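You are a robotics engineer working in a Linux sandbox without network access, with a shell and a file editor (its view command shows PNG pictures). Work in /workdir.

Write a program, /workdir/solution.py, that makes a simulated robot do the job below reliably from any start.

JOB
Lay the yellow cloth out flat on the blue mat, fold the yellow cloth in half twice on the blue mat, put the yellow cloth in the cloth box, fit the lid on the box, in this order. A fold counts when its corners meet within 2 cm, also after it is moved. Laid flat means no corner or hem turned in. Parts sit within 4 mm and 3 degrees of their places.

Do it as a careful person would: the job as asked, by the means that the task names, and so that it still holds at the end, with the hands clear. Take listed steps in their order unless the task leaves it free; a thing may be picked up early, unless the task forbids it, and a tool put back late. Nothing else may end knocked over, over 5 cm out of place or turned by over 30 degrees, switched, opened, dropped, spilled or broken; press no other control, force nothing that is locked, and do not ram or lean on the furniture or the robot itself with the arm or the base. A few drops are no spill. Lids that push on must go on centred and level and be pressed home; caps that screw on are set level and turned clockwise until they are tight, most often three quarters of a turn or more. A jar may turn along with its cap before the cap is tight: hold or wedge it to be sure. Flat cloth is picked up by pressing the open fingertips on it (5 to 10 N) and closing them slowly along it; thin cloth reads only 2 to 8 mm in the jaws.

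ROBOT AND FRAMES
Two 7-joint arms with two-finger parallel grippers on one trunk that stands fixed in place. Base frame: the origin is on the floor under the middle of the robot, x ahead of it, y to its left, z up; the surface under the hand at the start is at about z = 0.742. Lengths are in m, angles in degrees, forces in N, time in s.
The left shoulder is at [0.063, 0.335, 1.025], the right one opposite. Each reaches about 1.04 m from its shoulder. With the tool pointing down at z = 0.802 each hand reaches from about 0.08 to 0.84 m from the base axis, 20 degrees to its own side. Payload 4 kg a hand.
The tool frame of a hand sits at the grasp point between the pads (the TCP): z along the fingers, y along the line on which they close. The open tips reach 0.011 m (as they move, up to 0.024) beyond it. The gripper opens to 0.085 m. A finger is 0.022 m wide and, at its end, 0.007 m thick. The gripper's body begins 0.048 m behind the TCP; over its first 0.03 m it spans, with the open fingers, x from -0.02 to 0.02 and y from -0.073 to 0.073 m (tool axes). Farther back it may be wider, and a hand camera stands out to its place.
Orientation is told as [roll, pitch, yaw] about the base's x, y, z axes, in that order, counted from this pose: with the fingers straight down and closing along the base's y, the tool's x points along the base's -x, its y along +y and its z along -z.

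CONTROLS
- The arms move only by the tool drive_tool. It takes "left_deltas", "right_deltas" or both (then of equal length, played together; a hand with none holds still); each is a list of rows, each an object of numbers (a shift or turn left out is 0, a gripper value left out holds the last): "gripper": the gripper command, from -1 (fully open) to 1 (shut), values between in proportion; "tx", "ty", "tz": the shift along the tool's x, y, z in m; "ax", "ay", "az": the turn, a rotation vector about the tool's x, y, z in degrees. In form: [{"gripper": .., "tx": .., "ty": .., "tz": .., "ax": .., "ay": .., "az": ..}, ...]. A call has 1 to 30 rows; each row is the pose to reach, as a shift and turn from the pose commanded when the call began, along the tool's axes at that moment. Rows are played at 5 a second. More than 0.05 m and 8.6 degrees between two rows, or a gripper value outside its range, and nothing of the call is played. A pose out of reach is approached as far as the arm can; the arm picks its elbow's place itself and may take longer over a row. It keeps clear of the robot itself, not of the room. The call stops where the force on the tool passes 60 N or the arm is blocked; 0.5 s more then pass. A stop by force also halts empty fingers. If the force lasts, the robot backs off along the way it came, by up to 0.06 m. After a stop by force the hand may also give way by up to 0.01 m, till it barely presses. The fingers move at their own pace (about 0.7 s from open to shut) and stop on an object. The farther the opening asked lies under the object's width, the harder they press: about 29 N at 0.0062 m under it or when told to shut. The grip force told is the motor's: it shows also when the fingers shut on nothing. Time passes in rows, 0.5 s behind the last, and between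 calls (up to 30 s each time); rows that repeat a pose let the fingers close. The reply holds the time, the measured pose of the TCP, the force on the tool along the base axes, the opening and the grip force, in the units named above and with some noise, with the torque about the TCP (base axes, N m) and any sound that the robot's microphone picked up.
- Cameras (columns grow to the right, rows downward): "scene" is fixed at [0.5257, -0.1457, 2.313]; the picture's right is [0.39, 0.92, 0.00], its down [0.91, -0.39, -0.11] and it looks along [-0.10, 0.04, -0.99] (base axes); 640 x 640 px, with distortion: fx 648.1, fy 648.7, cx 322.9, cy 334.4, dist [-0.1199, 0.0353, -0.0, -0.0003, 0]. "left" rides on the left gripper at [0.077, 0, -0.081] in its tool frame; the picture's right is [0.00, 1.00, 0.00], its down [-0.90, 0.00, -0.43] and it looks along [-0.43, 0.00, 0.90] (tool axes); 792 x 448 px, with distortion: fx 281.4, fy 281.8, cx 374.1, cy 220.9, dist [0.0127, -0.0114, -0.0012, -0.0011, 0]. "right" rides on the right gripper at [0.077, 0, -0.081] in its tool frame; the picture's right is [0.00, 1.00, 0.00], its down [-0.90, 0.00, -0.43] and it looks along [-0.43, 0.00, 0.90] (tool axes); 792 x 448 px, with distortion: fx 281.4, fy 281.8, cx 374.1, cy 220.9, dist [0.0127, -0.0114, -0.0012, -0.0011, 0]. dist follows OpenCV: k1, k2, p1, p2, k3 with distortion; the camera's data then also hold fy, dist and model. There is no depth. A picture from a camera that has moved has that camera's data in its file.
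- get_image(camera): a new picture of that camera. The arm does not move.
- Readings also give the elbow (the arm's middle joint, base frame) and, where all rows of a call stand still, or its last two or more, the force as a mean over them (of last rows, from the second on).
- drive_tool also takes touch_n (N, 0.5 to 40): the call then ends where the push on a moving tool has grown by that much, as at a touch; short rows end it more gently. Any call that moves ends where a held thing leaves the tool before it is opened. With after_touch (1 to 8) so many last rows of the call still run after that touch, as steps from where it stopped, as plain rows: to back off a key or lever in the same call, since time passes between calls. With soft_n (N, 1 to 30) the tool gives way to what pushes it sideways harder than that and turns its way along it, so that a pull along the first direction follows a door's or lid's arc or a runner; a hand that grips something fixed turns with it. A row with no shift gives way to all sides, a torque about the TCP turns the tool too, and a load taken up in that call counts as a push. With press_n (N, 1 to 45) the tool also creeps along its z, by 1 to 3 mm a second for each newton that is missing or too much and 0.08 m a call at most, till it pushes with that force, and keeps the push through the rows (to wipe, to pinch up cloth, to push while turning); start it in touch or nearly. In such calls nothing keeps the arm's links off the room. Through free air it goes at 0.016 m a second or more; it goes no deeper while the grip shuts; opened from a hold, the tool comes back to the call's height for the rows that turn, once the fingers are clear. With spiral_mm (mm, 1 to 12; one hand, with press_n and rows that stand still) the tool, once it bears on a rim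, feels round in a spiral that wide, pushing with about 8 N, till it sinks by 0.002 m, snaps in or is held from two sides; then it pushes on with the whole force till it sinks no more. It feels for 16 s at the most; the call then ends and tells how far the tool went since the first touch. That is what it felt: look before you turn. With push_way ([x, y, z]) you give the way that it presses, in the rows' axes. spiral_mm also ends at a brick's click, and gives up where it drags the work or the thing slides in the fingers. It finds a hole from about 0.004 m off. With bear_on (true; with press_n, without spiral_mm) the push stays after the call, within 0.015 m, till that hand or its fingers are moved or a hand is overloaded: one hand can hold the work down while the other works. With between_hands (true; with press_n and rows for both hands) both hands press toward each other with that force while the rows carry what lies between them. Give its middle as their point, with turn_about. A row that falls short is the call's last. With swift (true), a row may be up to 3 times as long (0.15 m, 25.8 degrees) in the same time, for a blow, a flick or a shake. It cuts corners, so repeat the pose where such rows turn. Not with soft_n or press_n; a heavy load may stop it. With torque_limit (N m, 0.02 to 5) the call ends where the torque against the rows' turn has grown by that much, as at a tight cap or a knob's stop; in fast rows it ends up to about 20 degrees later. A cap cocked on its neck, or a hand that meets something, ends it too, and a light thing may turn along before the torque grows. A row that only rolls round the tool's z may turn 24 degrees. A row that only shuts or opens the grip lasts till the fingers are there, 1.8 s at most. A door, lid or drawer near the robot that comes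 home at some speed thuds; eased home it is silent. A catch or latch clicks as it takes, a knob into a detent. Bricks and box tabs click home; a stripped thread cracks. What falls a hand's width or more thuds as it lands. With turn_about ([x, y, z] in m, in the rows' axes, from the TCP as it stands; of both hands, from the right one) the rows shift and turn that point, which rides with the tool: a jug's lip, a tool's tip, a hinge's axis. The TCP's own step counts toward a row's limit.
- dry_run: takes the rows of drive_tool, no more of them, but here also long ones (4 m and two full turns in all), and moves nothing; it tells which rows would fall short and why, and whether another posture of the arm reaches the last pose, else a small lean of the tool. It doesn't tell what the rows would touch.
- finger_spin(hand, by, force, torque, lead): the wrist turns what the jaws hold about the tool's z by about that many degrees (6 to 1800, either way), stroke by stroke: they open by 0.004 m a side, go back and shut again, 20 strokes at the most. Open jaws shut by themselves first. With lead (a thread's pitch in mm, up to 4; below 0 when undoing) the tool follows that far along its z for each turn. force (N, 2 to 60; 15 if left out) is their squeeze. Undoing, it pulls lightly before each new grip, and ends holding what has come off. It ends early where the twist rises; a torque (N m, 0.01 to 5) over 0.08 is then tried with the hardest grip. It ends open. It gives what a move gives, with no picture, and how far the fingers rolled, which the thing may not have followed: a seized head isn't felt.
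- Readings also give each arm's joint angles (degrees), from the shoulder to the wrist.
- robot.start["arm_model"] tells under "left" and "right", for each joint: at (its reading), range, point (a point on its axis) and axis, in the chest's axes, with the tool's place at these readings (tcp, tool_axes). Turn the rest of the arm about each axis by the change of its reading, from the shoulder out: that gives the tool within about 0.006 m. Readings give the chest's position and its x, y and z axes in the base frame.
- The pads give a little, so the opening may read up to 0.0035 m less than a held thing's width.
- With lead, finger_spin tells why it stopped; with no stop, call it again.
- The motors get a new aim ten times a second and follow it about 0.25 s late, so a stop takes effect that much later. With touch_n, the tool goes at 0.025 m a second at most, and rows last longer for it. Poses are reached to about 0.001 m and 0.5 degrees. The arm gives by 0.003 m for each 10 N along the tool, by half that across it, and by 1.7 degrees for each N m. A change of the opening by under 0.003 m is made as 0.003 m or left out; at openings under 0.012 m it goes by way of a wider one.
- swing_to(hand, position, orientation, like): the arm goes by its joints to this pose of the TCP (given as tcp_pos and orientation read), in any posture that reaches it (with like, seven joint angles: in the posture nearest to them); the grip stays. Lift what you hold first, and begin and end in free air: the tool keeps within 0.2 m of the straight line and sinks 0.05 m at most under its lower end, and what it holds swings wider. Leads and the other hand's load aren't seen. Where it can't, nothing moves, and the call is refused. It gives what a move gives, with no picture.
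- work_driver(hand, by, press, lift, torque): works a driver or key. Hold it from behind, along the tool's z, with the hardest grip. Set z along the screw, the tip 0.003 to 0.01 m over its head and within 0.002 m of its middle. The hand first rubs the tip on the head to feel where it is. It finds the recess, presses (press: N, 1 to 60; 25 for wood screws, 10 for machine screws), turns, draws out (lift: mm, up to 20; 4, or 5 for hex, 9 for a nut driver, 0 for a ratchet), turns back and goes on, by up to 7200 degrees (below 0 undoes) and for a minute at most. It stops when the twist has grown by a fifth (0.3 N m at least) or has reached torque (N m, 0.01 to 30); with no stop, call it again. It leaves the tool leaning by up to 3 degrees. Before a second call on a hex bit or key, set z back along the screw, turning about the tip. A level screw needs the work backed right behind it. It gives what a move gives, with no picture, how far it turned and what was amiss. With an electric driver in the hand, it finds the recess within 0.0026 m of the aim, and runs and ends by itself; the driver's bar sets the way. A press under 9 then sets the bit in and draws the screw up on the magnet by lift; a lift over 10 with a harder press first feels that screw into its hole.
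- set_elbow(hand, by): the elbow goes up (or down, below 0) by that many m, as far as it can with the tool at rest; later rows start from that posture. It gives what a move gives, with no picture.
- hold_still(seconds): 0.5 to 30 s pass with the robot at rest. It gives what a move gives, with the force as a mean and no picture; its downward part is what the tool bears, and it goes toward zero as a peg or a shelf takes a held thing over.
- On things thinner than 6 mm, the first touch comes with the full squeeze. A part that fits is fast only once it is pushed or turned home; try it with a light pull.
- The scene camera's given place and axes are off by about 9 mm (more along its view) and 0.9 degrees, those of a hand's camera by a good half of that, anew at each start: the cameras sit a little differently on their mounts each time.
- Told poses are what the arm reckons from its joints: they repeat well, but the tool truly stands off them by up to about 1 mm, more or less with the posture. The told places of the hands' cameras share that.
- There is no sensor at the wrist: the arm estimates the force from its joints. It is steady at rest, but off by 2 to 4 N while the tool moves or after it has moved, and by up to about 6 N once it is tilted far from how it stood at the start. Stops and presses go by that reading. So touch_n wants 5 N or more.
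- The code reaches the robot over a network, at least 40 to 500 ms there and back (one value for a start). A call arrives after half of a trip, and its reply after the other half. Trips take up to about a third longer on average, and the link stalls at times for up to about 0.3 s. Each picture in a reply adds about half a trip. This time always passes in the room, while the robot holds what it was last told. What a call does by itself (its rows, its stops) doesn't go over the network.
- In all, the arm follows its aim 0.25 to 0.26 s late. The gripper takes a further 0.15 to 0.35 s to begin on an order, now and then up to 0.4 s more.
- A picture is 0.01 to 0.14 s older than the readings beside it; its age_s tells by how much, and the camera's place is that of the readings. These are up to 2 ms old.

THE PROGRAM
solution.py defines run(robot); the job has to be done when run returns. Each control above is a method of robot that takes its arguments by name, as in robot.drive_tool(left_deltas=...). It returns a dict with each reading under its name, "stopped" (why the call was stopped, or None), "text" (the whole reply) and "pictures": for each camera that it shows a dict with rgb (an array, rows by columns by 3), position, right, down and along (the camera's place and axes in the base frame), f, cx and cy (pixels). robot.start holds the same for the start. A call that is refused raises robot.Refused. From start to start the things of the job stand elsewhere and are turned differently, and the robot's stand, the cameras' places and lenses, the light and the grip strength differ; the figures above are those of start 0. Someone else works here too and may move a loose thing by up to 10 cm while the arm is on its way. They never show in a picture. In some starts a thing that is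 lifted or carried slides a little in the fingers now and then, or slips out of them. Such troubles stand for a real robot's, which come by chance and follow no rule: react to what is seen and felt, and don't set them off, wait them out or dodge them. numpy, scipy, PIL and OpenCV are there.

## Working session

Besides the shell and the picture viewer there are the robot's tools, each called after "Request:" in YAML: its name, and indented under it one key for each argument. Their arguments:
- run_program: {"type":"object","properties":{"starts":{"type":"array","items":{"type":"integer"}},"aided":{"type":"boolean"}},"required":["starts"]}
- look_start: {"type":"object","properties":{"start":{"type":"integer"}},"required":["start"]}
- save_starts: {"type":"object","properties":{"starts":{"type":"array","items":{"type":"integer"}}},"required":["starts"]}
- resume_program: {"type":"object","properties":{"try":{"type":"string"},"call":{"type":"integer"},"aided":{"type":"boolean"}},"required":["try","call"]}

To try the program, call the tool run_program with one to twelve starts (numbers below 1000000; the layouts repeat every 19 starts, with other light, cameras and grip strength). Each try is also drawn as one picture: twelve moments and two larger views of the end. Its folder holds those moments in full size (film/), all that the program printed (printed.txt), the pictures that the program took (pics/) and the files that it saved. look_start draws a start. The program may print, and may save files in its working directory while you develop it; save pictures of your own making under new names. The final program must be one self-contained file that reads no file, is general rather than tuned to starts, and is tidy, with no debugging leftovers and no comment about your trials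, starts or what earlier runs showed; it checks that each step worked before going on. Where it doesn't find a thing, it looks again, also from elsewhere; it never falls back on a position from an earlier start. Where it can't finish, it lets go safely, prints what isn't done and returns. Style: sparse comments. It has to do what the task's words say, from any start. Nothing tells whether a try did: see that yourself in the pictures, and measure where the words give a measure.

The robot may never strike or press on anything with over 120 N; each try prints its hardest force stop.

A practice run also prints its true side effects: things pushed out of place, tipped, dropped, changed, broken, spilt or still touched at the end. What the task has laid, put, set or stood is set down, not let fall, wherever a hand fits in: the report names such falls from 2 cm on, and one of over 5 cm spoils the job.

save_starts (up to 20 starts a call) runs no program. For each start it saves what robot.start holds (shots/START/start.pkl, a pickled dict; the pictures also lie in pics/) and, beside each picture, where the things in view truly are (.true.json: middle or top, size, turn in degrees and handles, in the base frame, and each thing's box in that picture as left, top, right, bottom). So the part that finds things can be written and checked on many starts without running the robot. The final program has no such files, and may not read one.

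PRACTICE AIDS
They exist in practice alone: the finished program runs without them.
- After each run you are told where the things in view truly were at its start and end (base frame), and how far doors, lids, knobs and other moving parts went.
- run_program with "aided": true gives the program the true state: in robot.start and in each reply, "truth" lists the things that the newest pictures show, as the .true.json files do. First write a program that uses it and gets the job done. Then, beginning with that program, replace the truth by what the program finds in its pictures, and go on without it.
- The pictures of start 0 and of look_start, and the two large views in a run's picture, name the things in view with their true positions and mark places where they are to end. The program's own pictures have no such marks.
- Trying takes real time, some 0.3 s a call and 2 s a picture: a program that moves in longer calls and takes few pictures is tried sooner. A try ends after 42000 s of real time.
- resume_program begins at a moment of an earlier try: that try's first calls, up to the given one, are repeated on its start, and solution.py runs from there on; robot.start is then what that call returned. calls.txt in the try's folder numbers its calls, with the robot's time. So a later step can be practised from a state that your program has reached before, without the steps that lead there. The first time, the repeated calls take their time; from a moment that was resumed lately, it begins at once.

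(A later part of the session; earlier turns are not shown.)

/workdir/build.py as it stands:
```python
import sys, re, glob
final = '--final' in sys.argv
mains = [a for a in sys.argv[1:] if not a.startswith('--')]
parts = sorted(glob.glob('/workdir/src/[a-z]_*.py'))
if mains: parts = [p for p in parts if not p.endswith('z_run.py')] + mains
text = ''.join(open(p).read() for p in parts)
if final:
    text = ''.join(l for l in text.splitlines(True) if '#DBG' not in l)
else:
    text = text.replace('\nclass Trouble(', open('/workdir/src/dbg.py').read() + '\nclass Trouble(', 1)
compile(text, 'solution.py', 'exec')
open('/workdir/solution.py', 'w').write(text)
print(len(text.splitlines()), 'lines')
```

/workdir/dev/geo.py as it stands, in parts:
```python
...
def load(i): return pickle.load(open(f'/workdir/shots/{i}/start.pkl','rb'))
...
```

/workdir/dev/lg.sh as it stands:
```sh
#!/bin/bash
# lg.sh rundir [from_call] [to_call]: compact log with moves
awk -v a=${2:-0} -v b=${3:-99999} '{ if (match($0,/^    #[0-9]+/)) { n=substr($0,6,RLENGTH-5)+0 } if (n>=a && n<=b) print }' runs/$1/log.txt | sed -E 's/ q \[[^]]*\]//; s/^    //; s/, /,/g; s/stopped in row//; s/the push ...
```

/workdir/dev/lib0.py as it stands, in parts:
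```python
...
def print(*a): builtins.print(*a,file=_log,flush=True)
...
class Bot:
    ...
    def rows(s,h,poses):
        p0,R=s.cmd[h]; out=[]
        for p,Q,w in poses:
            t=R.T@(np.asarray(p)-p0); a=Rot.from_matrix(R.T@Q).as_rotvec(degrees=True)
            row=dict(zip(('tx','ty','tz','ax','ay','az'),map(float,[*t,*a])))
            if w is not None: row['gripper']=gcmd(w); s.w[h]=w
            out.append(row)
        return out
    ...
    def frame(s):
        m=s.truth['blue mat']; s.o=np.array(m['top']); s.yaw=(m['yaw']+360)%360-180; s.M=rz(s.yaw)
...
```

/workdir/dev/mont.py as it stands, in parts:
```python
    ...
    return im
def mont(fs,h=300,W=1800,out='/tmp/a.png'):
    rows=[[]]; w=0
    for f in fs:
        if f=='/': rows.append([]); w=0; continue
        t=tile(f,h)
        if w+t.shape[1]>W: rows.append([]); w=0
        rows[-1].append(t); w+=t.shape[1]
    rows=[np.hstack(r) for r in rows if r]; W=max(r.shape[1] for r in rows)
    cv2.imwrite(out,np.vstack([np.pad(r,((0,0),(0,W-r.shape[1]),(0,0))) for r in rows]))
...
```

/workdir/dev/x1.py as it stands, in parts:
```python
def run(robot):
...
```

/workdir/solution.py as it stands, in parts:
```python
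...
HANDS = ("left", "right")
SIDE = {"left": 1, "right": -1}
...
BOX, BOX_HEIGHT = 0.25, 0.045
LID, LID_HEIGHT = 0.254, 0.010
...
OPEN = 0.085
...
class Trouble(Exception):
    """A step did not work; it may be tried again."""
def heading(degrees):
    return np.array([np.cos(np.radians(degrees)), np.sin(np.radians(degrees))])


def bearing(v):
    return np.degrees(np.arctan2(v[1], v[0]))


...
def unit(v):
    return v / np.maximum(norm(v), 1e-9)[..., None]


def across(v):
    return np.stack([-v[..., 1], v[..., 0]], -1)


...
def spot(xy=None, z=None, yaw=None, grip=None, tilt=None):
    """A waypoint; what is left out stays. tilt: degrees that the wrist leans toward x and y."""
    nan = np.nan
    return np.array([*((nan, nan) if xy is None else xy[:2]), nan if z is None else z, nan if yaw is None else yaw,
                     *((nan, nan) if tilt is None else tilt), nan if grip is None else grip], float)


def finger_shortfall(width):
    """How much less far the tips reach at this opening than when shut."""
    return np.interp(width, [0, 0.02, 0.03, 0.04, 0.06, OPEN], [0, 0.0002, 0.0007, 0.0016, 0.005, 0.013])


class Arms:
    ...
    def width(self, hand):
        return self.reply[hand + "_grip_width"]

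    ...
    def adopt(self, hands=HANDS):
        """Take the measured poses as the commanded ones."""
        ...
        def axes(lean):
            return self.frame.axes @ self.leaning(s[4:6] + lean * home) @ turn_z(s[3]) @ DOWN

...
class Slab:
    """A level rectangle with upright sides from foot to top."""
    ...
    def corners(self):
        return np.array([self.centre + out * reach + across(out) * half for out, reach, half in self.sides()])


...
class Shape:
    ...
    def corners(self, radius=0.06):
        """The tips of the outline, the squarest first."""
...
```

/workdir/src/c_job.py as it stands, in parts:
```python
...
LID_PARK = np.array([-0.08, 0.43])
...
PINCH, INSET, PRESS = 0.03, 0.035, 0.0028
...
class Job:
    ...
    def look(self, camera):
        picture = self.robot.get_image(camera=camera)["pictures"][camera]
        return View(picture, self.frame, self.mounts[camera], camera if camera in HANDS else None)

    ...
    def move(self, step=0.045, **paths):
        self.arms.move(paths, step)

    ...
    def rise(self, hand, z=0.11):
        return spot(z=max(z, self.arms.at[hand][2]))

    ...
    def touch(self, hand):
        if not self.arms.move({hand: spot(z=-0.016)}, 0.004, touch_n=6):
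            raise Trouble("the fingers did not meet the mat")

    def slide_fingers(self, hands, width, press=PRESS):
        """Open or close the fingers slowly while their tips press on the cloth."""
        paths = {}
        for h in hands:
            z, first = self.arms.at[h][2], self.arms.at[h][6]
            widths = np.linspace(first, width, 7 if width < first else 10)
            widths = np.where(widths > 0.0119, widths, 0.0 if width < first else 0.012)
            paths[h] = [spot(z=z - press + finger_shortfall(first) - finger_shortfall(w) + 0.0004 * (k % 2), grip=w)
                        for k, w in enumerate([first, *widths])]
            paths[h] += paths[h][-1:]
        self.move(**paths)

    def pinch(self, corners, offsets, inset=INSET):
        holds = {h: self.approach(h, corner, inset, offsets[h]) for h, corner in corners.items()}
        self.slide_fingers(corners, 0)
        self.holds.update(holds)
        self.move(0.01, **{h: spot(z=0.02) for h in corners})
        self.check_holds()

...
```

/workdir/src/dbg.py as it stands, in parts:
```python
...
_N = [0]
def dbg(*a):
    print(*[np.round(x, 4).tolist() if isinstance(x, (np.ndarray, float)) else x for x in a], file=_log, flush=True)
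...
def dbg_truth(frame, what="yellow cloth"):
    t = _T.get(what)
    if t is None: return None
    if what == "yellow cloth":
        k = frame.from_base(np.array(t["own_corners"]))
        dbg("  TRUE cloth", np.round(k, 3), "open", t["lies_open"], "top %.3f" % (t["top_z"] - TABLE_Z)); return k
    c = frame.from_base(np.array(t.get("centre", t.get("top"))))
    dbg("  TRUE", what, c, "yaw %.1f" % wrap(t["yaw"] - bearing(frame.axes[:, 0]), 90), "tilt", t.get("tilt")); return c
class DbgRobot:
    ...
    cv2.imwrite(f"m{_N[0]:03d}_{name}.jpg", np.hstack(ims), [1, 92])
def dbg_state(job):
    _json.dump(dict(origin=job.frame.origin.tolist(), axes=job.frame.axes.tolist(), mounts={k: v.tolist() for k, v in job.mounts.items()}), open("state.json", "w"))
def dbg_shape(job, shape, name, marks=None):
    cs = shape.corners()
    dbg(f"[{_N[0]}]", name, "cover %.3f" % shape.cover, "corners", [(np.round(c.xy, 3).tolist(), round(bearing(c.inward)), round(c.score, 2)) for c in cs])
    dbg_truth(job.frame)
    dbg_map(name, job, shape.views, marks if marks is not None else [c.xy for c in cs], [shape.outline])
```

Request:
run_program:
  starts: [1,2,5,7,9,12]
  aided: true

```text
start 1: the program ran to its end; ended at 324 s after 136 calls; force stops 0; side effects: none; picture: runs/012_start1/film.png
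truly, at the start (base frame, m): yellow cloth middle [0.502, -0.035, 0.761], its own corners [[0.467, -0.006, 0.743], [0.407, -0.074, 0.745], [0.493, -0.112, 0.743], [0.623, 0.081, 0.743]], 27% lying open; blue mat top [0.556, -0.048, 0.742], turned -174.0 degrees; cloth box top [0.543, -0.396, 0.746], turned -84.0 degrees; box lid middle [0.572, 0.291, 0.761], turned 13.0 degrees; cloth box middle [0.543, -0.396, 0.764], turned -84.0 degrees
truly, at the end (base frame, m): yellow cloth middle [0.542, -0.012, 0.744], its own corners [[0.365, 0.135, 0.743], [0.398, -0.21, 0.745], [0.704, -0.165, 0.743], [0.674, 0.183, 0.749]], 90% lying open; blue mat top [0.556, -0.048, 0.742], turned -174.0 degrees; cloth box top [0.543, -0.396, 0.746], turned -84.0 degrees; box lid middle [0.441, 0.373, 0.761], turned 5.0 degrees; cloth box middle [0.543, -0.396, 0.764], turned -84.0 degrees
 lie flat")
<run_path>.Trouble: the cloth does not lie flat

start 2: the program ran to its end; ended at 256 s after 129 calls; force stops 0; side effects: none; picture: runs/012_start2/film.png
truly, at the start (base frame, m): yellow cloth middle [0.472, -0.063, 0.759], its own corners [[0.447, -0.051, 0.743], [0.395, -0.132, 0.749], [0.512, -0.124, 0.743], [0.536, 0.07, 0.743]], 26% lying open; blue mat top [0.538, -0.014, 0.742], turned 179.0 degrees; cloth box top [0.487, -0.358, 0.746], turned -91.0 degrees; box lid middle [0.523, 0.3, 0.761], turned -30.0 degrees; cloth box middle [0.487, -0.358, 0.764], turned -91.0 degrees
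truly, at the end (base frame, m): yellow cloth middle [0.395, -0.015, 0.747], its own corners [[0.335, -0.119, 0.743], [0.465, -0.214, 0.747], [0.582, 0.092, 0.744], [0.31, 0.175, 0.743]], 67% lying open; blue mat top [0.538, -0.014, 0.742], turned 179.0 degrees; cloth box top [0.487, -0.358, 0.746], turned -91.0 degrees; box lid middle [0.466, 0.417, 0.761], turned -1.0 degrees; cloth box middle [0.487, -0.358, 0.764], turned -91.0 degrees
 lie flat")
<run_path>.Trouble: the cloth does not lie flat

start 5: the program ran to its end; ended at 265 s after 124 calls; force stops 0; side effects: none; picture: runs/012_start5/film.png
truly, at the start (base frame, m): yellow cloth middle [0.586, 0.03, 0.761], its own corners [[0.542, 0.056, 0.743], [0.5, -0.036, 0.754], [0.602, -0.052, 0.743], [0.661, 0.177, 0.743]], 33% lying open; blue mat top [0.526, 0.081, 0.742], turned -173.0 degrees; cloth box top [0.521, -0.266, 0.746], turned -83.0 degrees; box lid middle [0.477, 0.416, 0.761], turned -56.0 degrees; cloth box middle [0.521, -0.266, 0.764], turned -83.0 degrees
truly, at the end (base frame, m): yellow cloth middle [0.379, 0.018, 0.749], its own corners [[0.368, -0.07, 0.743], [0.472, -0.115, 0.745], [0.527, 0.133, 0.743], [0.306, 0.188, 0.743]], 57% lying open; blue mat top [0.526, 0.081, 0.742], turned -173.0 degrees; cloth box top [0.521, -0.266, 0.746], turned -83.0 degrees; box lid middle [0.389, 0.493, 0.761], turned -83.0 degrees; cloth box middle [0.521, -0.266, 0.764], turned -83.0 degrees
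 lie flat")
<run_path>.Trouble: the cloth does not lie flat

start 7: the program ran to its end; ended at 288 s after 127 calls; force stops 0; side effects: none; picture: runs/012_start7/film.png
truly, at the start (base frame, m): yellow cloth middle [0.402, -0.094, 0.76], its own corners [[0.37, -0.073, 0.743], [0.302, -0.135, 0.757], [0.418, -0.166, 0.743], [0.466, 0.047, 0.743]], 29% lying open; blue mat top [0.456, -0.074, 0.742], turned -177.0 degrees; cloth box top [0.43, -0.42, 0.746], turned -87.0 degrees; box lid middle [0.505, 0.264, 0.761], turned 142.0 degrees; cloth box middle [0.43, -0.42, 0.764], turned -87.0 degrees
truly, at the end (base frame, m): yellow cloth middle [0.439, -0.011, 0.745], its own corners [[0.311, -0.184, 0.743], [0.596, -0.175, 0.746], [0.508, 0.153, 0.745], [0.261, 0.153, 0.744]], 82% lying open; blue mat top [0.456, -0.074, 0.742], turned -177.0 degrees; cloth box top [0.43, -0.42, 0.746], turned -87.0 degrees; box lid middle [0.357, 0.352, 0.761], turned -177.0 degrees; cloth box middle [0.43, -0.42, 0.764], turned -87.0 degrees
 lie flat")
<run_path>.Trouble: the cloth does not lie flat

start 9: the program ran to its end; ended at 380 s after 174 calls; force stops 0; side effects: none; picture: runs/012_start9/film.png
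truly, at the start (base frame, m): yellow cloth middle [0.618, 0.098, 0.761], its own corners [[0.58, 0.123, 0.743], [0.517, 0.055, 0.752], [0.611, 0.02, 0.743], [0.758, 0.184, 0.743]], 25% lying open; blue mat top [0.644, 0.049, 0.742], turned -175.0 degrees; cloth box top [0.627, -0.298, 0.746], turned -85.0 degrees; box lid middle [0.669, 0.429, 0.761], turned -168.0 degrees; cloth box middle [0.627, -0.298, 0.764], turned -85.0 degrees
truly, at the end (base frame, m): yellow cloth middle [0.599, 0.1, 0.752], its own corners [[0.586, 0.335, 0.748], [0.576, 0.131, 0.744], [0.566, -0.122, 0.752], [0.628, 0.096, 0.742]], 37% lying open; blue mat top [0.644, 0.049, 0.742], turned -175.0 degrees; cloth box top [0.627, -0.298, 0.746], turned -85.0 degrees; box lid middle [0.534, 0.467, 0.761], turned -175.0 degrees; cloth box middle [0.627, -0.298, 0.764], turned -85.0 degrees
 lie flat")
<run_path>.Trouble: the cloth does not lie flat

start 12: the program ran to its end; ended at 115 s after 62 calls; force stops 0; side effects: viewport cloth is still touched; picture: runs/012_start12/film.png
truly, at the start (base frame, m): yellow cloth middle [0.636, 0.013, 0.762], its own corners [[0.592, 0.039, 0.743], [0.527, -0.019, 0.751], [0.628, -0.054, 0.743], [0.736, 0.151, 0.743]], 27% lying open; blue mat top [0.575, 0.044, 0.742], turned 178.0 degrees; cloth box top [0.514, -0.298, 0.746], turned -92.0 degrees; box lid middle [0.633, 0.344, 0.761], turned 72.0 degrees; cloth box middle [0.514, -0.298, 0.764], turned -92.0 degrees
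truly, at the end (base frame, m): yellow cloth middle [0.358, 0.062, 0.8], its own corners [[0.403, 0.173, 0.743], [0.328, -0.081, 0.743], [0.34, -0.087, 0.847], [0.39, 0.14, 0.876]], 19% lying open; blue mat top [0.575, 0.044, 0.742], turned 178.0 degrees; cloth box top [0.514, -0.298, 0.746], turned -92.0 degrees; box lid middle [0.506, 0.474, 0.761], turned 88.0 degrees; cloth box middle [0.514, -0.298, 0.764], turned -92.0 degrees
d fell short")
<run_path>.Trouble: the left hand fell short
```

```bash
cd /workdir; cat > dev/sm.sh <<'EOF'
#!/bin/bash
# sm.sh rundir...: one line per event
for r in "$@"; do echo "== $r"; grep -v "^    #\|^mat\|^calib\|^  TRUE box\|^  TRUE cloth box\|^close\|^ *File\|^ *[~^]\|^    self\|^    job\|^Traceback\|^    raise\|^measure\|^knob" runs/$r/log.txt | sed -E 's/ corners .*//; s/  TRUE cloth \[.*\]\] /open_/; s/, /,/g; s/survey/s/; s/open_open //' | cut -c1-${W:-140} | tr '\n' '|' ; echo; done
EOF
chmod +x dev/sm.sh; dev/sm.sh $(cd runs; ls -d 012_*)
```

```text
== 012_start1
[31] s cover 0.266|0.27 top 0.068|[44] s1 cover 0.436|0.43 top 0.038|pick [-0.1375,0.082] 0.5289 body 1|TROUBLE the right hand has no cloth|[60] s cover 0.437|0.43 top 0.033|[73] s1 cover 0.343|0.34 top 0.056|pick [0.0545,0.052] 0.6446 body -1|gap 0.2444|[91] s1 cover 0.764|0.74 top 0.039|[98] s cover 0.766|0.74 top 0.036|edge -1|gap 0.2942|[119] s cover 0.894|0.88 top 0.029|edge 1|TROUBLE the left hand has no cloth|[136] s cover 0.912|0.9 top 0.028|<run_path>.Trouble: the cloth does not lie flat||
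== 012_start12
TROUBLE the lid is no longer where it was seen|[36] s cover 0.279|0.27 top 0.062|[49] s1 cover 0.346|0.35 top 0.049|pick [0.0565,0.076] 0.681 body -1|gap 0.2047|    !! ['left hand out of reach,approached as far as the arm can: row 11 (row 11: joint 6,7 at its end (1 is at the shoulder); short by 0.00|TROUBLE the right hand fell short|    !! ['left hand out of reach,approached as far as the arm can: row 4 (row 4: joint 6,7 at its end (1 is at the shoulder); short by 0.003 |                   + [self.pair(foot - body * (a + 0.01 * a / path[-1,0]),z + 0.008,gap,body,np.array(tilt) * z / path[0,1]) for a,z in path|    return self.arms.move({h: [w[h] for w in waypoints] for h in HANDS},step,**options)|    if self.play({h: t[first:first + 30] for h,t in track.items()},options):|<run_path>.Trouble: the right hand fell short||During handling of the above exception,another exception occurred:||    return self.arms.move({h: [w[h] for w in waypoints] for h in HANDS},step,**options)|    if self.play({h: t[first:first + 30] for h,t in track.items()},options):|<run_path>.Trouble: the left hand fell short||
== 012_start2
[31] s cover 0.260|0.26 top 0.061|[44] s1 cover 0.388|0.37 top 0.065|pick [-0.1335,0.054] 0.3294 body 1|gap 0.3026|[63] s1 cover 0.583|0.61 top 0.033|pick [0.0265,0.102] 0.8914 body -1|TROUBLE the right hand has no cloth|[78] s cover 0.594|0.62 top 0.030|edge -1|TROUBLE the left hand has no cloth|[95] s cover 0.612|0.64 top 0.031|edge -1|TROUBLE the left hand has no cloth|[112] s cover 0.621|0.65 top 0.029|edge -1|TROUBLE the left hand has no cloth|[129] s cover 0.646|0.67 top 0.029|<run_path>.Trouble: the cloth does not lie flat||
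== 012_start5
[31] s cover 0.318|0.33 top 0.062|[44] s1 cover 0.378|0.36 top 0.041|pick [-0.1295,-0.022] 0.3615 body 1|gap 0.3092|[64] s1 cover 0.715|0.71 top 0.038|pick [0.0685,0.068] 0.7986 body -1|    !! ['left hand out of reach,approached as far as the arm can: row 3 (row 3: joint 4 at its end (1 is at the shoulder); short by 0.003 m |TROUBLE the right hand has no cloth|[79] s cover 0.738|0.73 top 0.040|edge 1|gap 0.3151|[100] s cover 0.569|0.57 top 0.044|TROUBLE the left hand has no cloth|[112] s cover 0.566|0.57 top 0.042|TROUBLE the left hand has no cloth|[124] s cover 0.566|0.57 top 0.042|<run_path>.Trouble: the cloth does not lie flat||
== 012_start7
[31] s cover 0.277|0.29 top 0.067|[44] s1 cover 0.449|0.43 top 0.044|pick [-0.0955,0.042] 0.3792 body 1|gap 0.2947|[64] s1 cover 0.780|0.8 top 0.025|[72] s cover 0.791|0.81 top 0.026|edge -1|TROUBLE the left hand has no cloth|[89] s cover 0.813|0.84 top 0.026|edge 1|TROUBLE the right hand has no cloth|[106] s cover 0.813|0.84 top 0.026|edge -1|gap 0.2911|[127] s cover 0.845|0.82 top 0.028|<run_path>.Trouble: the cloth does not lie flat||
== 012_start9
[31] s cover 0.241|0.25 top 0.062|[44] s1 cover 0.265|0.26 top 0.052|pick [0.0585,0.114] 0.8175 body -1|TROUBLE the right hand has no cloth|[58] s cover 0.276|0.27 top 0.046|[71] s1 cover 0.202|0.2 top 0.064|pick [-0.0215,0.092] 0.8148 body 1|gap 0.141|[90] s1 cover 0.303|0.31 top 0.059|pick [-0.0015,-0.004] 0.8905 body -1|TROUBLE the right hand has no cloth|[105] s cover 0.318|0.31 top 0.054|[118] s1 cover 0.321|0.32 top 0.036|pick [0.0785,0.082] 0.2221 body -1|gap 0.2166|[136] s1 cover 0.313|0.31 top 0.043|pick [-0.0955,-0.158] 0.8892 body 1|TROUBLE the right hand has no cloth|[151] s cover 0.317|0.31 top 0.042|[164] s1 cover 0.367|0.37 top 0.028|pick [0.0485,0.076]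 0.2888 body -1|TROUBLE the cloth is no longer where it was seen|[174] s cover 0.373|0.37 top 0.031|<run_path>.Trouble: the cloth does not lie flat||
```

```bash
cd /workdir && cat > dev/maps.py <<'EOF'
# maps.py HEIGHT run... : one row per run with first view of each survey map (pattern via PAT)
import sys,glob,cv2,numpy as np,os,re
h=int(sys.argv[1]); pat=os.environ.get('PAT','survey'); rows=[]; W=int(os.environ.get('W',1900))
for r in sys.argv[2:]:
    row=[]
    for f in sorted(glob.glob(f'/workdir/runs/{r}/m*.jpg')):
        if not re.search(pat,os.path.basename(f)): continue
        im=cv2.imread(f)[:,:660][20:540,60:620]; t=cv2.resize(im,(int(h*560/520),h),interpolation=cv2.INTER_AREA)
        lab=r.replace('_start',':')+' '+os.path.basename(f)[1:-4]
        cv2.putText(t,lab,(2,11),0,0.38,(0,0,0),3); cv2.putText(t,lab,(2,11),0,0.38,(255,255,255),1)
        if sum(x.shape[1] for x in row)+t.shape[1]>W: rows.append(np.hstack(row)); row=[]
        row.append(t)
    if row: rows.append(np.hstack(row))
W=max(r.shape[1] for r in rows)
cv2.imwrite('/tmp/a.png',np.vstack([np.pad(r,((0,0),(0,W-r.shape[1]),(0,0))) for r in rows]))
EOF
python3 dev/maps.py 215 012_start1 012_start2 012_start5 012_start7 012_start9; W=150 dev/lg.sh 012_start2 78 100 | grep "^#\|^close"
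```

```text
#79 t=152.8 l [-0.0144,0.0834,0.1097] err 0.0006 yaw 117 F [-0.4,2.1,0.1] w 0.0851 0.0 
close left [0.0165,0.1] [0.0205,0.098] (0.0,np.float64(117.47092844254668),array([-0., 0.]),90)
#81 t=154.6 l [-0.0108,0.0816,0.0123] err 0.0009 yaw 117 F [0.7,2.1,0.2] w 0.0297 0.1 
#82 t=156.2 l [-0.0113,0.0815,-0.0004] err 0.0156 yaw 117 F [0.7,2.2,2.4] w 0.0299 0.1  5 (left hand): the force on the tool changed by as much as was
#83 t=161.1 r [-0.09,-0.1491,0.1099] err 0.0010 yaw -156 F [1.3,-1.1,0.7] w 0.0851 0.1 
close right [-0.0755,-0.182] [-0.0735,-0.184] (0.0,np.float64(-155.81574191155073),array([-0.,-0.]),-90)
#85 t=163.1 r [-0.0914,-0.1522,0.0116] err 0.0016 yaw -156 F [-0.2,0.4,2.8] w 0.0297 0.0 
#86 t=164.6 r [-0.0912,-0.1523,0.0] err 0.0161 yaw -156 F [1.0,0.3,2.5] w 0.0297 0.2  5 (right hand): the force on the tool changed by as much as was 
#87 t=168.9 l [-0.0107,0.0821,0.0002] err 0.0025 yaw 118 F [1.1,2.7,3.9] w 0.0 25.4 
#87 t=168.9 r [-0.0902,-0.1521,0.0006] err 0.0025 yaw -156 F [2.0,0.1,4.3] w 0.0021 32.6 
#88 t=170.0 l [-0.011,0.0817,0.0205] err 0.0007 yaw 118 F [1.3,1.3,-1.1] w 0.0 25.8 
#88 t=170.0 r [-0.0907,-0.1526,0.02] err 0.0006 yaw -156 F [0.9,0.9,1.8] w 0.0021 32.8 
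#89 t=171.3 l [-0.0114,0.0817,0.0401] err 0.0002 yaw 118 F [0.6,0.1,0.6] w 0.0453 0.1 
#90 t=173.2 r [-0.0912,-0.152,0.001] err 0.0170 yaw -156 F [-0.2,0.3,3.9] w 0.0021 32.5  7 (right hand): the force on the tool changed by as much as w
#91 t=176.8 r [-0.0902,-0.1516,-0.0021] err 0.0023 yaw -156 F [-0.7,2.3,7.3] w 0.0453 0.8 
#92 t=178.1 r [-0.0911,-0.1531,0.0594] err 0.0013 yaw -156 F [1.1,-0.5,0.9] w 0.0449 0.0 
#93 t=183.5 l [-0.09,0.1641,0.3301] err 0.0008 yaw 0 F [0.6,1.5,-0.8] w 0.0851 0.2 
#93 t=183.5 r [-0.0904,-0.1367,0.3301] err 0.0016 yaw -0 F [-0.2,1.1,0.7] w 0.0839 0.1 
#96 t=188.0 l [-0.0073,0.0855,0.1103] err 0.0007 yaw 114 F [0.5,1.3,0.9] w 0.0851 0.0 
close left [0.0245,0.1] [0.0285,0.098] (0.0,np.float64(113.66801968982895),array([-0., 0.]),90)
#98 t=189.8 l [-0.0047,0.0864,0.0125] err 0.0006 yaw 114 F [1.7,1.7,-0.4] w 0.0297 0.0 
#99 t=191.4 l [-0.0046,0.0861,-0.0003] err 0.0157 yaw 114 F [2.5,1.7,1.2] w 0.0297 0.4  5 (left hand): the force on the tool changed by as much as was
#100 t=196.8 r [-0.083,-0.1589,0.1099] err 0.0007 yaw -163 F [-0.0,0.3,2.8] w 0.0839 0.1 
close right [-0.0735,-0.192] [-0.0735,-0.192] (0.0,np.float64(-163.0392055314527),array([-0.,-0.]),-90)
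```

View /tmp/a.png

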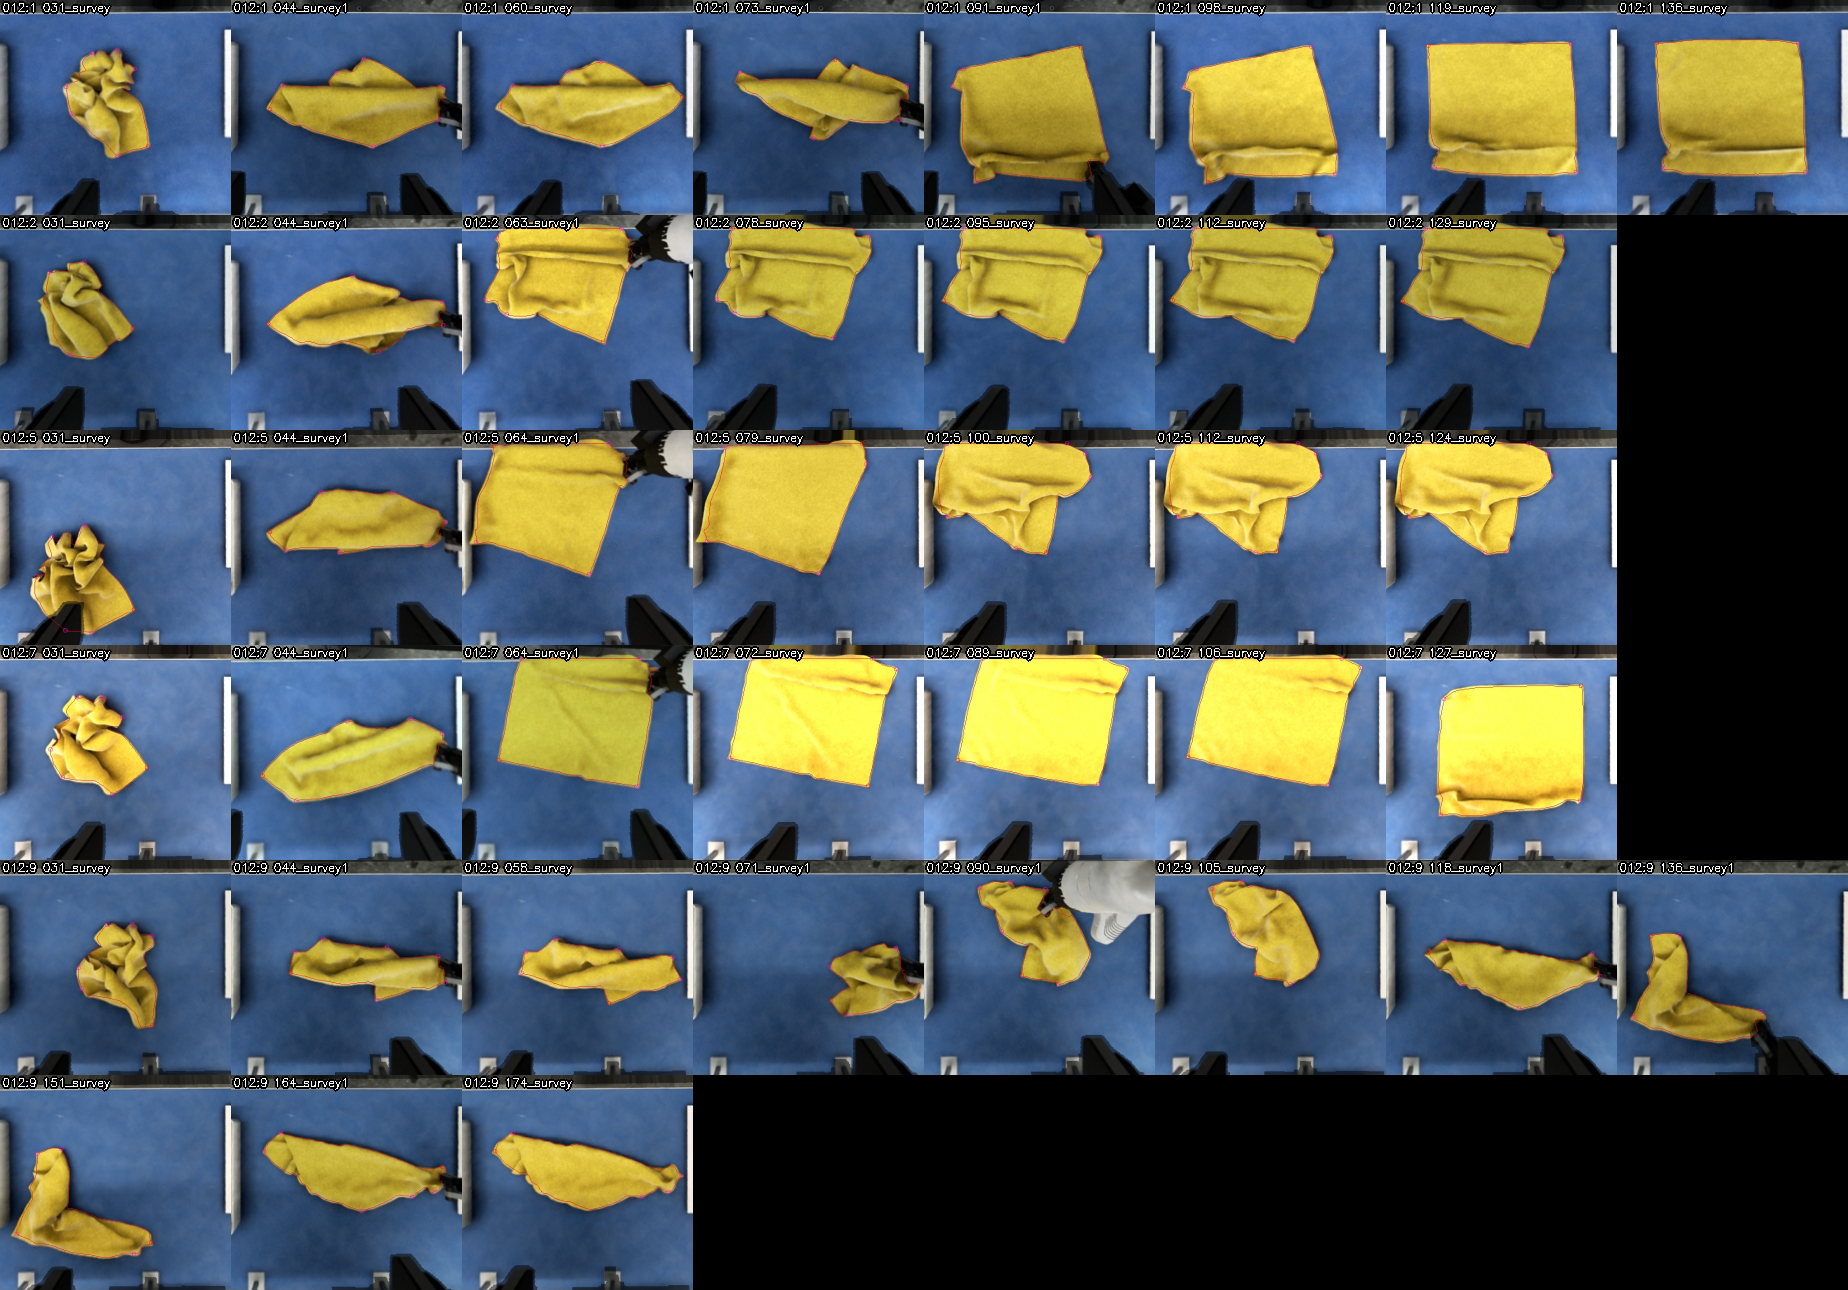

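```bash
cd /workdir && ls runs/012_start2/pics | grep png | tr '\n' ' '; python3 - <<'EOF'
import cv2,numpy as np
def crop(f,x,y,w=260,h=200,k=3):
    im=cv2.imread(f); return cv2.resize(im[y:y+h,x:x+w],None,fx=k,fy=k,interpolation=cv2.INTER_CUBIC)
a=np.hstack([crop('runs/008_start11/pics/059_left.png',250,200),crop('runs/008_start11/pics/069_left.png',250,200)])
b=np.hstack([crop('runs/008_start11/pics/074_left.png',250,200),crop('runs/008_start11/pics/082_left.png',250,200)])
cv2.imwrite('/tmp/a.png',np.vstack([a,b]))
EOF
cat runs/008_start11/log.txt | cut -c1-150 | sed -n 1,22p
```

```text
000_left.png 000_right.png 000_scene.png 005_left.png 006_right.png 007_scene.png 009_left.png 010_right.png 013_left.png 014_right.png 016_left.png 017_right.png 020_left.png 021_right.png 023_left.png 033_left.png 036_left.png 037_right.png 041_left.png 052_right.png 054_right.png 059_right.png 078_right.png 080_right.png 084_right.png 098_left.png 099_right.png 101_left.png 106_right.png 119_left.png 120_right.png 122_left.png 127_right.png 138_left.png 139_right.png 142_left.png 147_right.png 158_left.png 159_right.png   [1] look scene rt=0.7
MAT [[-0.223, 0.191, 0.001], [-0.167, -0.101, 0.03], [0.129, -0.126, 0.009], [0.127, 0.21, 0.017]] open 0.92 top 0.03
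  [2] t=79.4 rt=1.4 right pos [ 0.4425 -0.3547  1.0421] err 0.0010 ori [0.3, -0.1, -27.9] F [-0.3, -0.3, 1.1] w 0.0852 0.1  [-15, 12, -13, 95, 2, 74, 
  [3] t=82.4 rt=1.5 left pos [0.3251 0.1564 0.7751] err 0.0019 ori [0.2, 0.4, 47.0] F [0.3, 0.3, -0.1] w 0.03 0.2  [14, 34, -25, 130, 36, 23, 64]
  [4] t=83.8 rt=2.9 left pos [0.3259 0.1564 0.7666] err 0.0126 ori [0.2, 0.3, 47.0] F [0.8, 1.0, 0.0] w 0.03 0.7 stopped in row 5 (left hand): the for
  [5] t=87.0 rt=9.2 left pos [0.326  0.1566 0.767 ] err 0.0017 ori [0.2, 0.1, 46.9] F [0.2, 2.1, 4.6] w 0.0008 34.4  [16, 36, -23, 130, 38, 21, 62]
  [6] look left rt=1.1
  [7] t=89.6 rt=8.5 left pos [0.3247 0.1562 0.8156] err 0.0016 ori [0.3, 0.1, 46.9] F [0.5, 0.1, -0.7] w 0.0008 35.3  [9, 29, -32, 128, 30, 31, 69]
  [8] look left rt=1.1
MAT [[-0.214, 0.181, 0.041], [-0.172, -0.103, 0.027], [0.136, -0.123, 0.004], [0.113, 0.216, 0.017]] open 0.89 top 0.052
  [9] t=91.5 rt=6.8 left pos [0.3248 0.1557 0.7673] err 0.0015 ori [0.2, 0.1, 46.9] F [-0.4, -0.1, 3.3] w 0.0008 35.3  [16, 36, -23, 130, 38, 21, 62]
  [10] t=94.8 rt=12.2 left pos [0.3257 0.1557 0.7644] err 0.0020 ori [-0.2, 0.0, 46.9] F [0.4, 2.4, 7.2] w 0.0456 0.6  [17, 36, -22, 130, 39, 20, 61]
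  [11] t=96.5 rt=3.6 left pos [0.3454 0.1577 0.8317] err 0.0012 ori [-0.1, -0.1, 22.0] F [-0.5, 0.8, -0.1] w 0.0852 0.1  [0, 31, -42, 124, 35, 37, 92]
  [12] look left rt=0.8
MAT [[-0.224, 0.189, 0.001], [-0.171, -0.103, 0.027], [0.136, -0.123, 0.004], [0.113, 0.216, 0.016]] open 0.9 top 0.027
  [13] t=100.6 rt=3.5 left pos [0.3253 0.1551 0.7753] err 0.0015 ori [0.0, 0.1, 137.0] F [0.8, 0.7, -0.2] w 0.03 0.0  [28, 32, -6, 130, 10, 18, -1]
  [14] t=102.0 rt=4.2 left pos [0.3256 0.1552 0.7668] err 0.0128 ori [0.0, 0.1, 137.0] F [0.6, 1.4, 0.3] w 0.0304 0.0 stopped in row 4 (left hand): th
  [15] t=105.8 rt=13.7 left pos [0.3258 0.1545 0.7673] err 0.0019 ori [-0.4, 0.0, 136.9] F [-0.1, 1.6, 4.4] w 0.0019 34.4  [30, 33, -5, 130, 11, 17, -
  [16] look left rt=0.9
  [17] t=107.6 rt=7.2 left pos [0.3256 0.1543 0.8166] err 0.0009 ori [-0.4, 0.0, 136.9] F [0.6, 2.0, -2.0] w 0.0019 34.7  [27, 25, -8, 128, 9, 27, 1]
  [18] look left rt=1.2
MAT [[-0.216, 0.193, 0.061], [-0.172, -0.1, 0.027], [0.136, -0.123, 0.004], [0.107, 0.218, 0.017]] open 0.87 top 0.061
```

View /tmp/a.png

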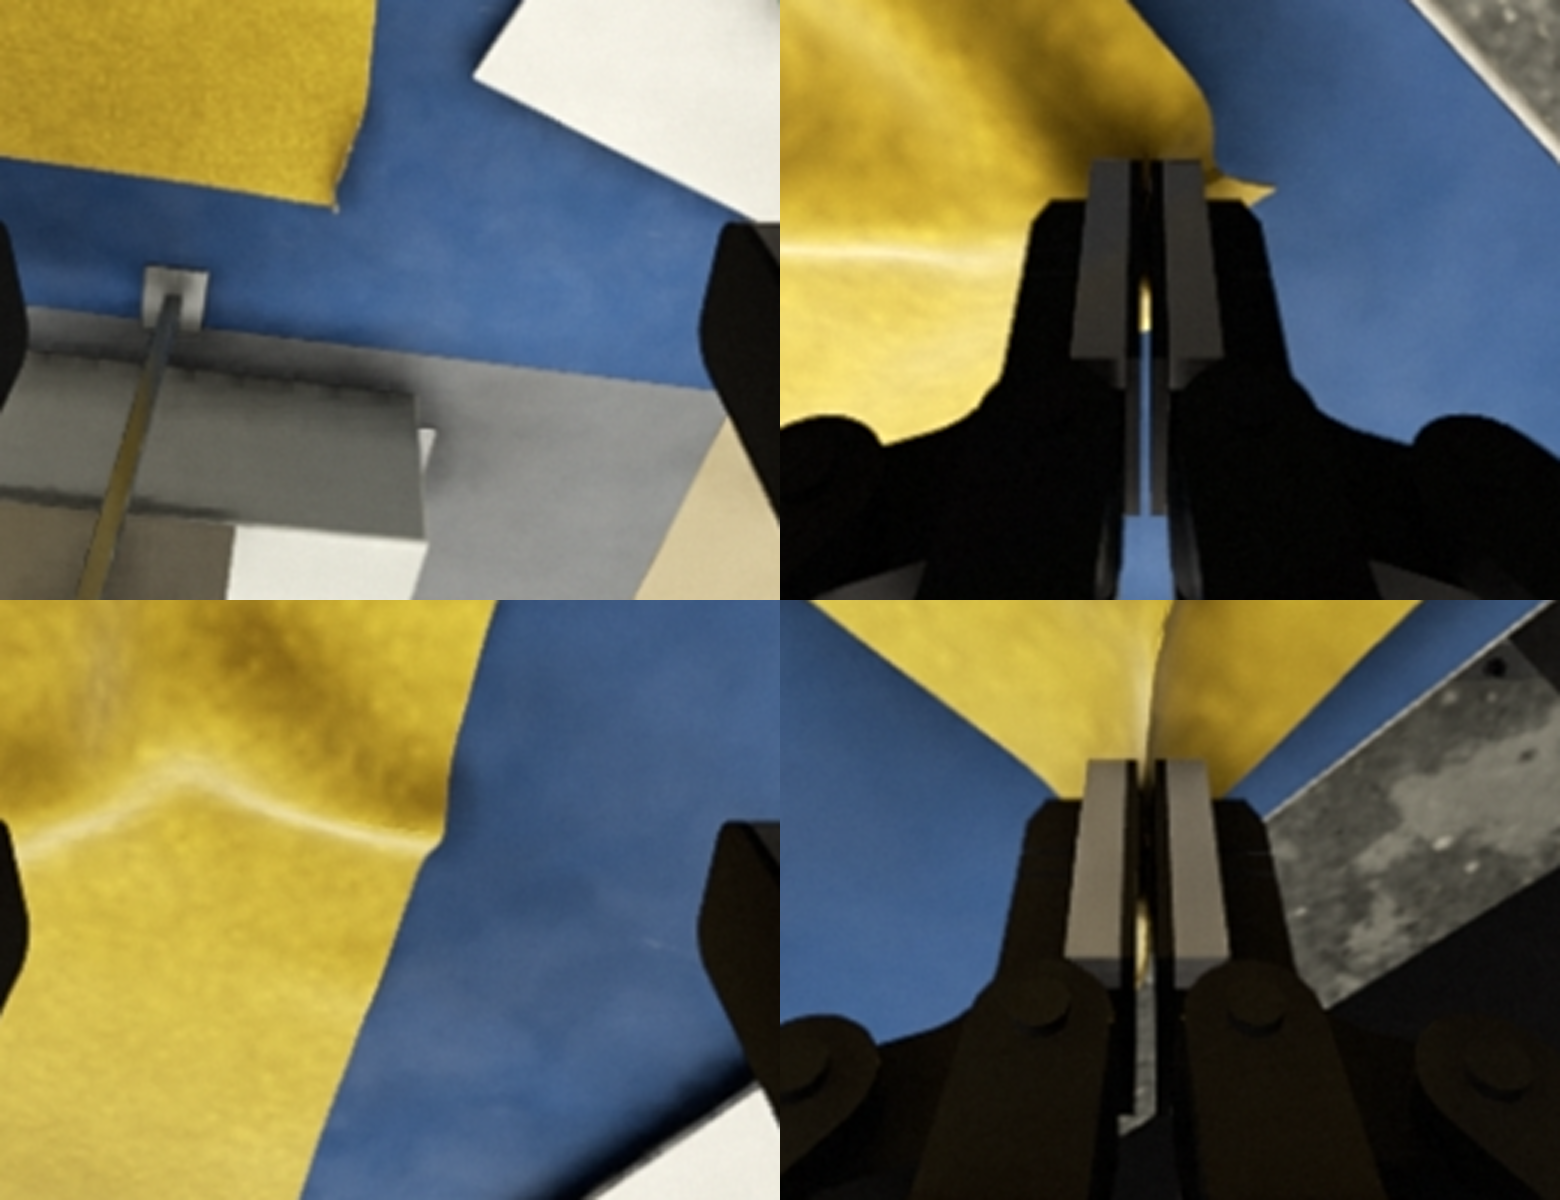

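```bash
cd /workdir && python3 - <<'EOF'
p='src/dbg.py'; s=open(p).read()
a=s.index("def dbg_state"); b=s.index("def dbg_shape")
s=s[:a]+'''_S = {}
def dbg_state(job):
    sl = lambda x: [x.centre.tolist(), x.yaw]
    _S[_N[0]] = dict(origin=job.frame.origin.tolist(), axes=job.frame.axes.tolist(), mounts={k: v.tolist() for k, v in job.mounts.items()},
                     lid=sl(job.lid), box=sl(job.box), holds=dict(job.holds))
    _json.dump(_S, open("state.json", "w"))
def dbg_resume(robot):
    """A job as it stood in an earlier try (RESUME is put in by build.py)."""
    robot = DbgRobot(robot); _N[0] = RESUME["call"]
    start = dict(robot.start)
    if "left_tcp_pos" not in start: start = dict(robot._r.hold_still(seconds=0.5)); _N[0] += 1
    start["arm_model"] = RESUME["arm_model"]; robot.start = start
    job = Job(robot)
    job.frame.origin, job.frame.axes = np.array(RESUME["origin"]), np.array(RESUME["axes"])
    for k, v in RESUME["mounts"].items(): job.mounts[k][:] = v
    job.lid = Slab(*RESUME.get("lid", [LID_PARK, 0]), LID, LID_HEIGHT, LID_HEIGHT)
    job.box = Slab(*RESUME.get("box", [[-0.046, -0.344], 0]), BOX, 0.002, BOX_HEIGHT)
    job.holds.update(RESUME.get("holds", {}))
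    for h in HANDS:
        job.arms.at[h][3] = 130 * SIDE[h]
        if job.arms.width(h) < 0.01: job.arms.at[h][6] = 0
    job.arms.adopt()
    return job
'''+s[b:]
s=s.replace("    cs = shape.corners()\n","    cs = shape.corners(); dbg_state(job)\n")
open(p,'w').write(s)
open('build.py','w').write('''import sys, re, glob, json, pickle
final = '--final' in sys.argv
mains = [a for a in sys.argv[1:] if not a.startswith('--')]
parts = sorted(glob.glob('/workdir/src/[a-z]_*.py'))
if mains: parts = [p for p in parts if not p.endswith('z_run.py')] + mains
text = ''.join(open(p).read() for p in parts)
if final:
    text = ''.join(l for l in text.splitlines(True) if '#DBG' not in l)
else:
    extra = open('/workdir/src/dbg.py').read()
    for a in sys.argv:
        if a.startswith('--resume='):
            run, call = a[9:].split(':'); call = int(call)
            st = json.load(open(f'/workdir/runs/{run}/state.json'))
            if 'origin' not in st: st = st[str(max([int(k) for k in st if int(k) <= call + 2] or [min(map(int, st))]))]
            am = pickle.load(open('/workdir/shots/%d/start.pkl' % (int(run.split('start')[1]) % 19), 'rb'))['arm_model']
            st.update(call=call, arm_model={h: {'point': [list(map(float, p)) for p in am[h]['point']]} for h in ('left', 'right')})
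            extra += 'RESUME = ' + repr(st) + '\\n'
    text = text.replace('\\nclass Trouble(', extra + '\\nclass Trouble(', 1)
compile(text, 'solution.py', 'exec')
open('/workdir/solution.py', 'w').write(text)
print(len(text.splitlines()), 'lines')
''')
p='src/c_job.py'; s=open(p).read()
a=s.index("    def slide_fingers"); b=s.index("    def pinch(self")
s=s[:a]+'''    def slide_fingers(self, shifts, width, press=PRESS):
        """Open or close the fingers slowly while their tips press on the cloth and the hands shift."""
        paths = {}
        for h, shift in shifts.items():
            at = self.arms.at[h]
            first = at[6]
            shares = np.linspace(0, 1, int(abs(width - first) / 0.005) + 1)
            widths = first + shares * (width - first)
            widths = np.where(widths > 0.0119, widths, 0.0 if width < first else np.minimum(widths * 99, 0.012))
            paths[h] = [spot(at[:2] + shift * (w - first) / (width - first), grip=w,
                             z=at[2] - press + finger_shortfall(first) - finger_shortfall(w) + 0.0004 * (k % 2))
                        for k, w in enumerate(widths)]
            paths[h] += paths[h][-1:]
        self.move(**paths)

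'''+s[b:]
open(p,'w').write(s)
EOF
cat > dev/x2.py <<'EOF'

def run(robot):
    job = dbg_resume(robot); arms = job.arms
    def truth():
        for h in HANDS: job.look(h)
        return dbg_truth(job.frame)
    try:
        K = truth()
        # name, left yaw, inset along x, inset along y, opening, inner finger fixed
        for name, yaw, ix, iy, w, fixed in (("y40", 0, 0.016, 0.027, 0.04, 1), ("diag50", 45, 0.029, 0.029, 0.05, 1), ("x40", 90, 0.027, 0.016, 0.04, 0),
                                     ("cross40", 135, 0.026, 0.026, 0.04, 0), ("y30", 0, 0.012, 0.022, 0.03, 1), ("diag40", 45, 0.026, 0.026, 0.04, 0)):
            c = {"left": K[0], "right": K[1]}; ey = unit((K[0] - K[1])[:2]); ex = -across(ey); rot = bearing(ex)
            dbg("=====", name)
            xy = {h: c[h][:2] + ix * ex - SIDE[h] * iy * ey for h in HANDS}
            yw = {h: SIDE[h] * yaw + rot for h in HANDS}
            inw = {h: heading(yw[h] - SIDE[h] * 90) * fixed for h in HANDS}
            job.move(0.04, **{h: [job.rise(h, 0.06), spot(xy[h], 0.06, yw[h], w, (0, 0)), spot(z=0.01)] for h in HANDS})
            for h in HANDS: job.touch(h)
            z0 = {h: arms.at[h][2] + finger_shortfall(0) - finger_shortfall(w) for h in HANDS}
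            job.slide_fingers({h: inw[h] * w / 2 for h in HANDS}, 0)
            job.move(0.015, **{h: spot(z=0.07) for h in HANDS})
            truth()
            job.move(0.015, **{h: spot(z=z0[h] + 0.001) for h in HANDS}); job.move(0.015, **{h: spot(z=z0[h]) for h in HANDS})
            job.slide_fingers({h: -inw[h] * (w + 0.015) / 2 for h in HANDS}, w + 0.015)
            job.move(0.03, **{h: [spot(z=0.05), spot(xy[h] + 0.02 * ex, 0.12, SIDE[h] * 20, OPEN)] for h in HANDS})
            K = truth()
    except Exception:
        dbg(_tb.format_exc()); print(_tb.format_exc()[-60:])
EOF
tail -4 runs/012_start1/calls.txt; python3 build.py dev/x2.py --resume=012_start1:134
```

```text
133 320.6 s drive_tool
134 323.1 s drive_tool
135 323.4 s get_image
136 324.1 s get_image
986 lines
```

Request:
resume_program:
  try: "012_start1"
  call: 134
  aided: true

```text
start 1: the program ran to its end; ended at 370 s after 26 calls; force stops 0; side effects: none; picture: runs/013_start1/film.png
truly, at the start (base frame, m): yellow cloth middle [0.502, -0.035, 0.761], its own corners [[0.467, -0.006, 0.743], [0.407, -0.074, 0.745], [0.493, -0.112, 0.743], [0.623, 0.081, 0.743]], 27% lying open; blue mat top [0.556, -0.048, 0.742], turned -174.0 degrees; cloth box top [0.543, -0.396, 0.746], turned -84.0 degrees; box lid middle [0.572, 0.291, 0.761], turned 13.0 degrees; cloth box middle [0.543, -0.396, 0.764], turned -84.0 degrees
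truly, at the end (base frame, m): yellow cloth middle [0.528, -0.016, 0.744], its own corners [[0.357, 0.134, 0.744], [0.383, -0.209, 0.747], [0.707, -0.165, 0.743], [0.672, 0.18, 0.749]], 89% lying open; blue mat top [0.556, -0.048, 0.742], turned -174.0 degrees; cloth box top [0.543, -0.396, 0.746], turned -84.0 degrees; box lid middle [0.441, 0.373, 0.761], turned 5.0 degrees; cloth box middle [0.543, -0.396, 0.764], turned -84.0 degrees
g left the tool; the commanded pose is now the measured one
```

```bash
cd /workdir; r=$(ls runs | tail -1); echo $r; W=150 dev/lg.sh $r | grep "TRUE\|=====\|,0.0[67][0-9]*\] err\|Trouble" | sed -E 's/t=[0-9.]+ //; s/err.* F/F/'; ls runs/$r/pics | grep png | tr '\n' ' '
```

```text
013_start1
  TRUE cloth [[-0.178,0.2,0.001],[-0.179,-0.147,0.003],[0.13,-0.132,0.001],[0.134,0.217,0.007]] open 0.9 top 0.028
===== y40
#141 l [-0.1612,0.1534,0.0701] F [-0.5,-0.4,0.3] w 0.002 31.4 
#141 r [-0.1632,-0.1016,0.0694] F [0.4,-1.4,-1.3] w 0.002 31.2 
  TRUE cloth [[-0.181,0.166,0.064],[-0.178,-0.113,0.06],[0.13,-0.132,0.001],[0.134,0.217,0.008]] open 0.86 top 0.086
  TRUE cloth [[-0.185,0.199,0.001],[-0.18,-0.147,0.003],[0.13,-0.132,0.001],[0.134,0.217,0.008]] open 0.91 top 0.018
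===== diag50
#154 l [-0.1382,0.1538,0.0702] F [-1.7,0.3,-0.5] w 0.0015 30.4 
#154 r [-0.1342,-0.1005,0.0703] F [0.4,-1.7,-1.9] w 0.002 7.6 
  TRUE cloth [[-0.15,0.168,0.066],[-0.149,-0.106,0.055],[0.133,-0.132,0.001],[0.132,0.214,0.008]] open 0.82 top 0.094
raise Trouble(stopped or f"the {short[0]} hand fell short")
<run_path>.Trouble:  3 (left hand): the held thing left the tool; the commanded pose is now the measured one
170_left.png 171_right.png 178_left.png 179_right.png 185_left.png 186_right.png 192_left.png 193_right.png 
```

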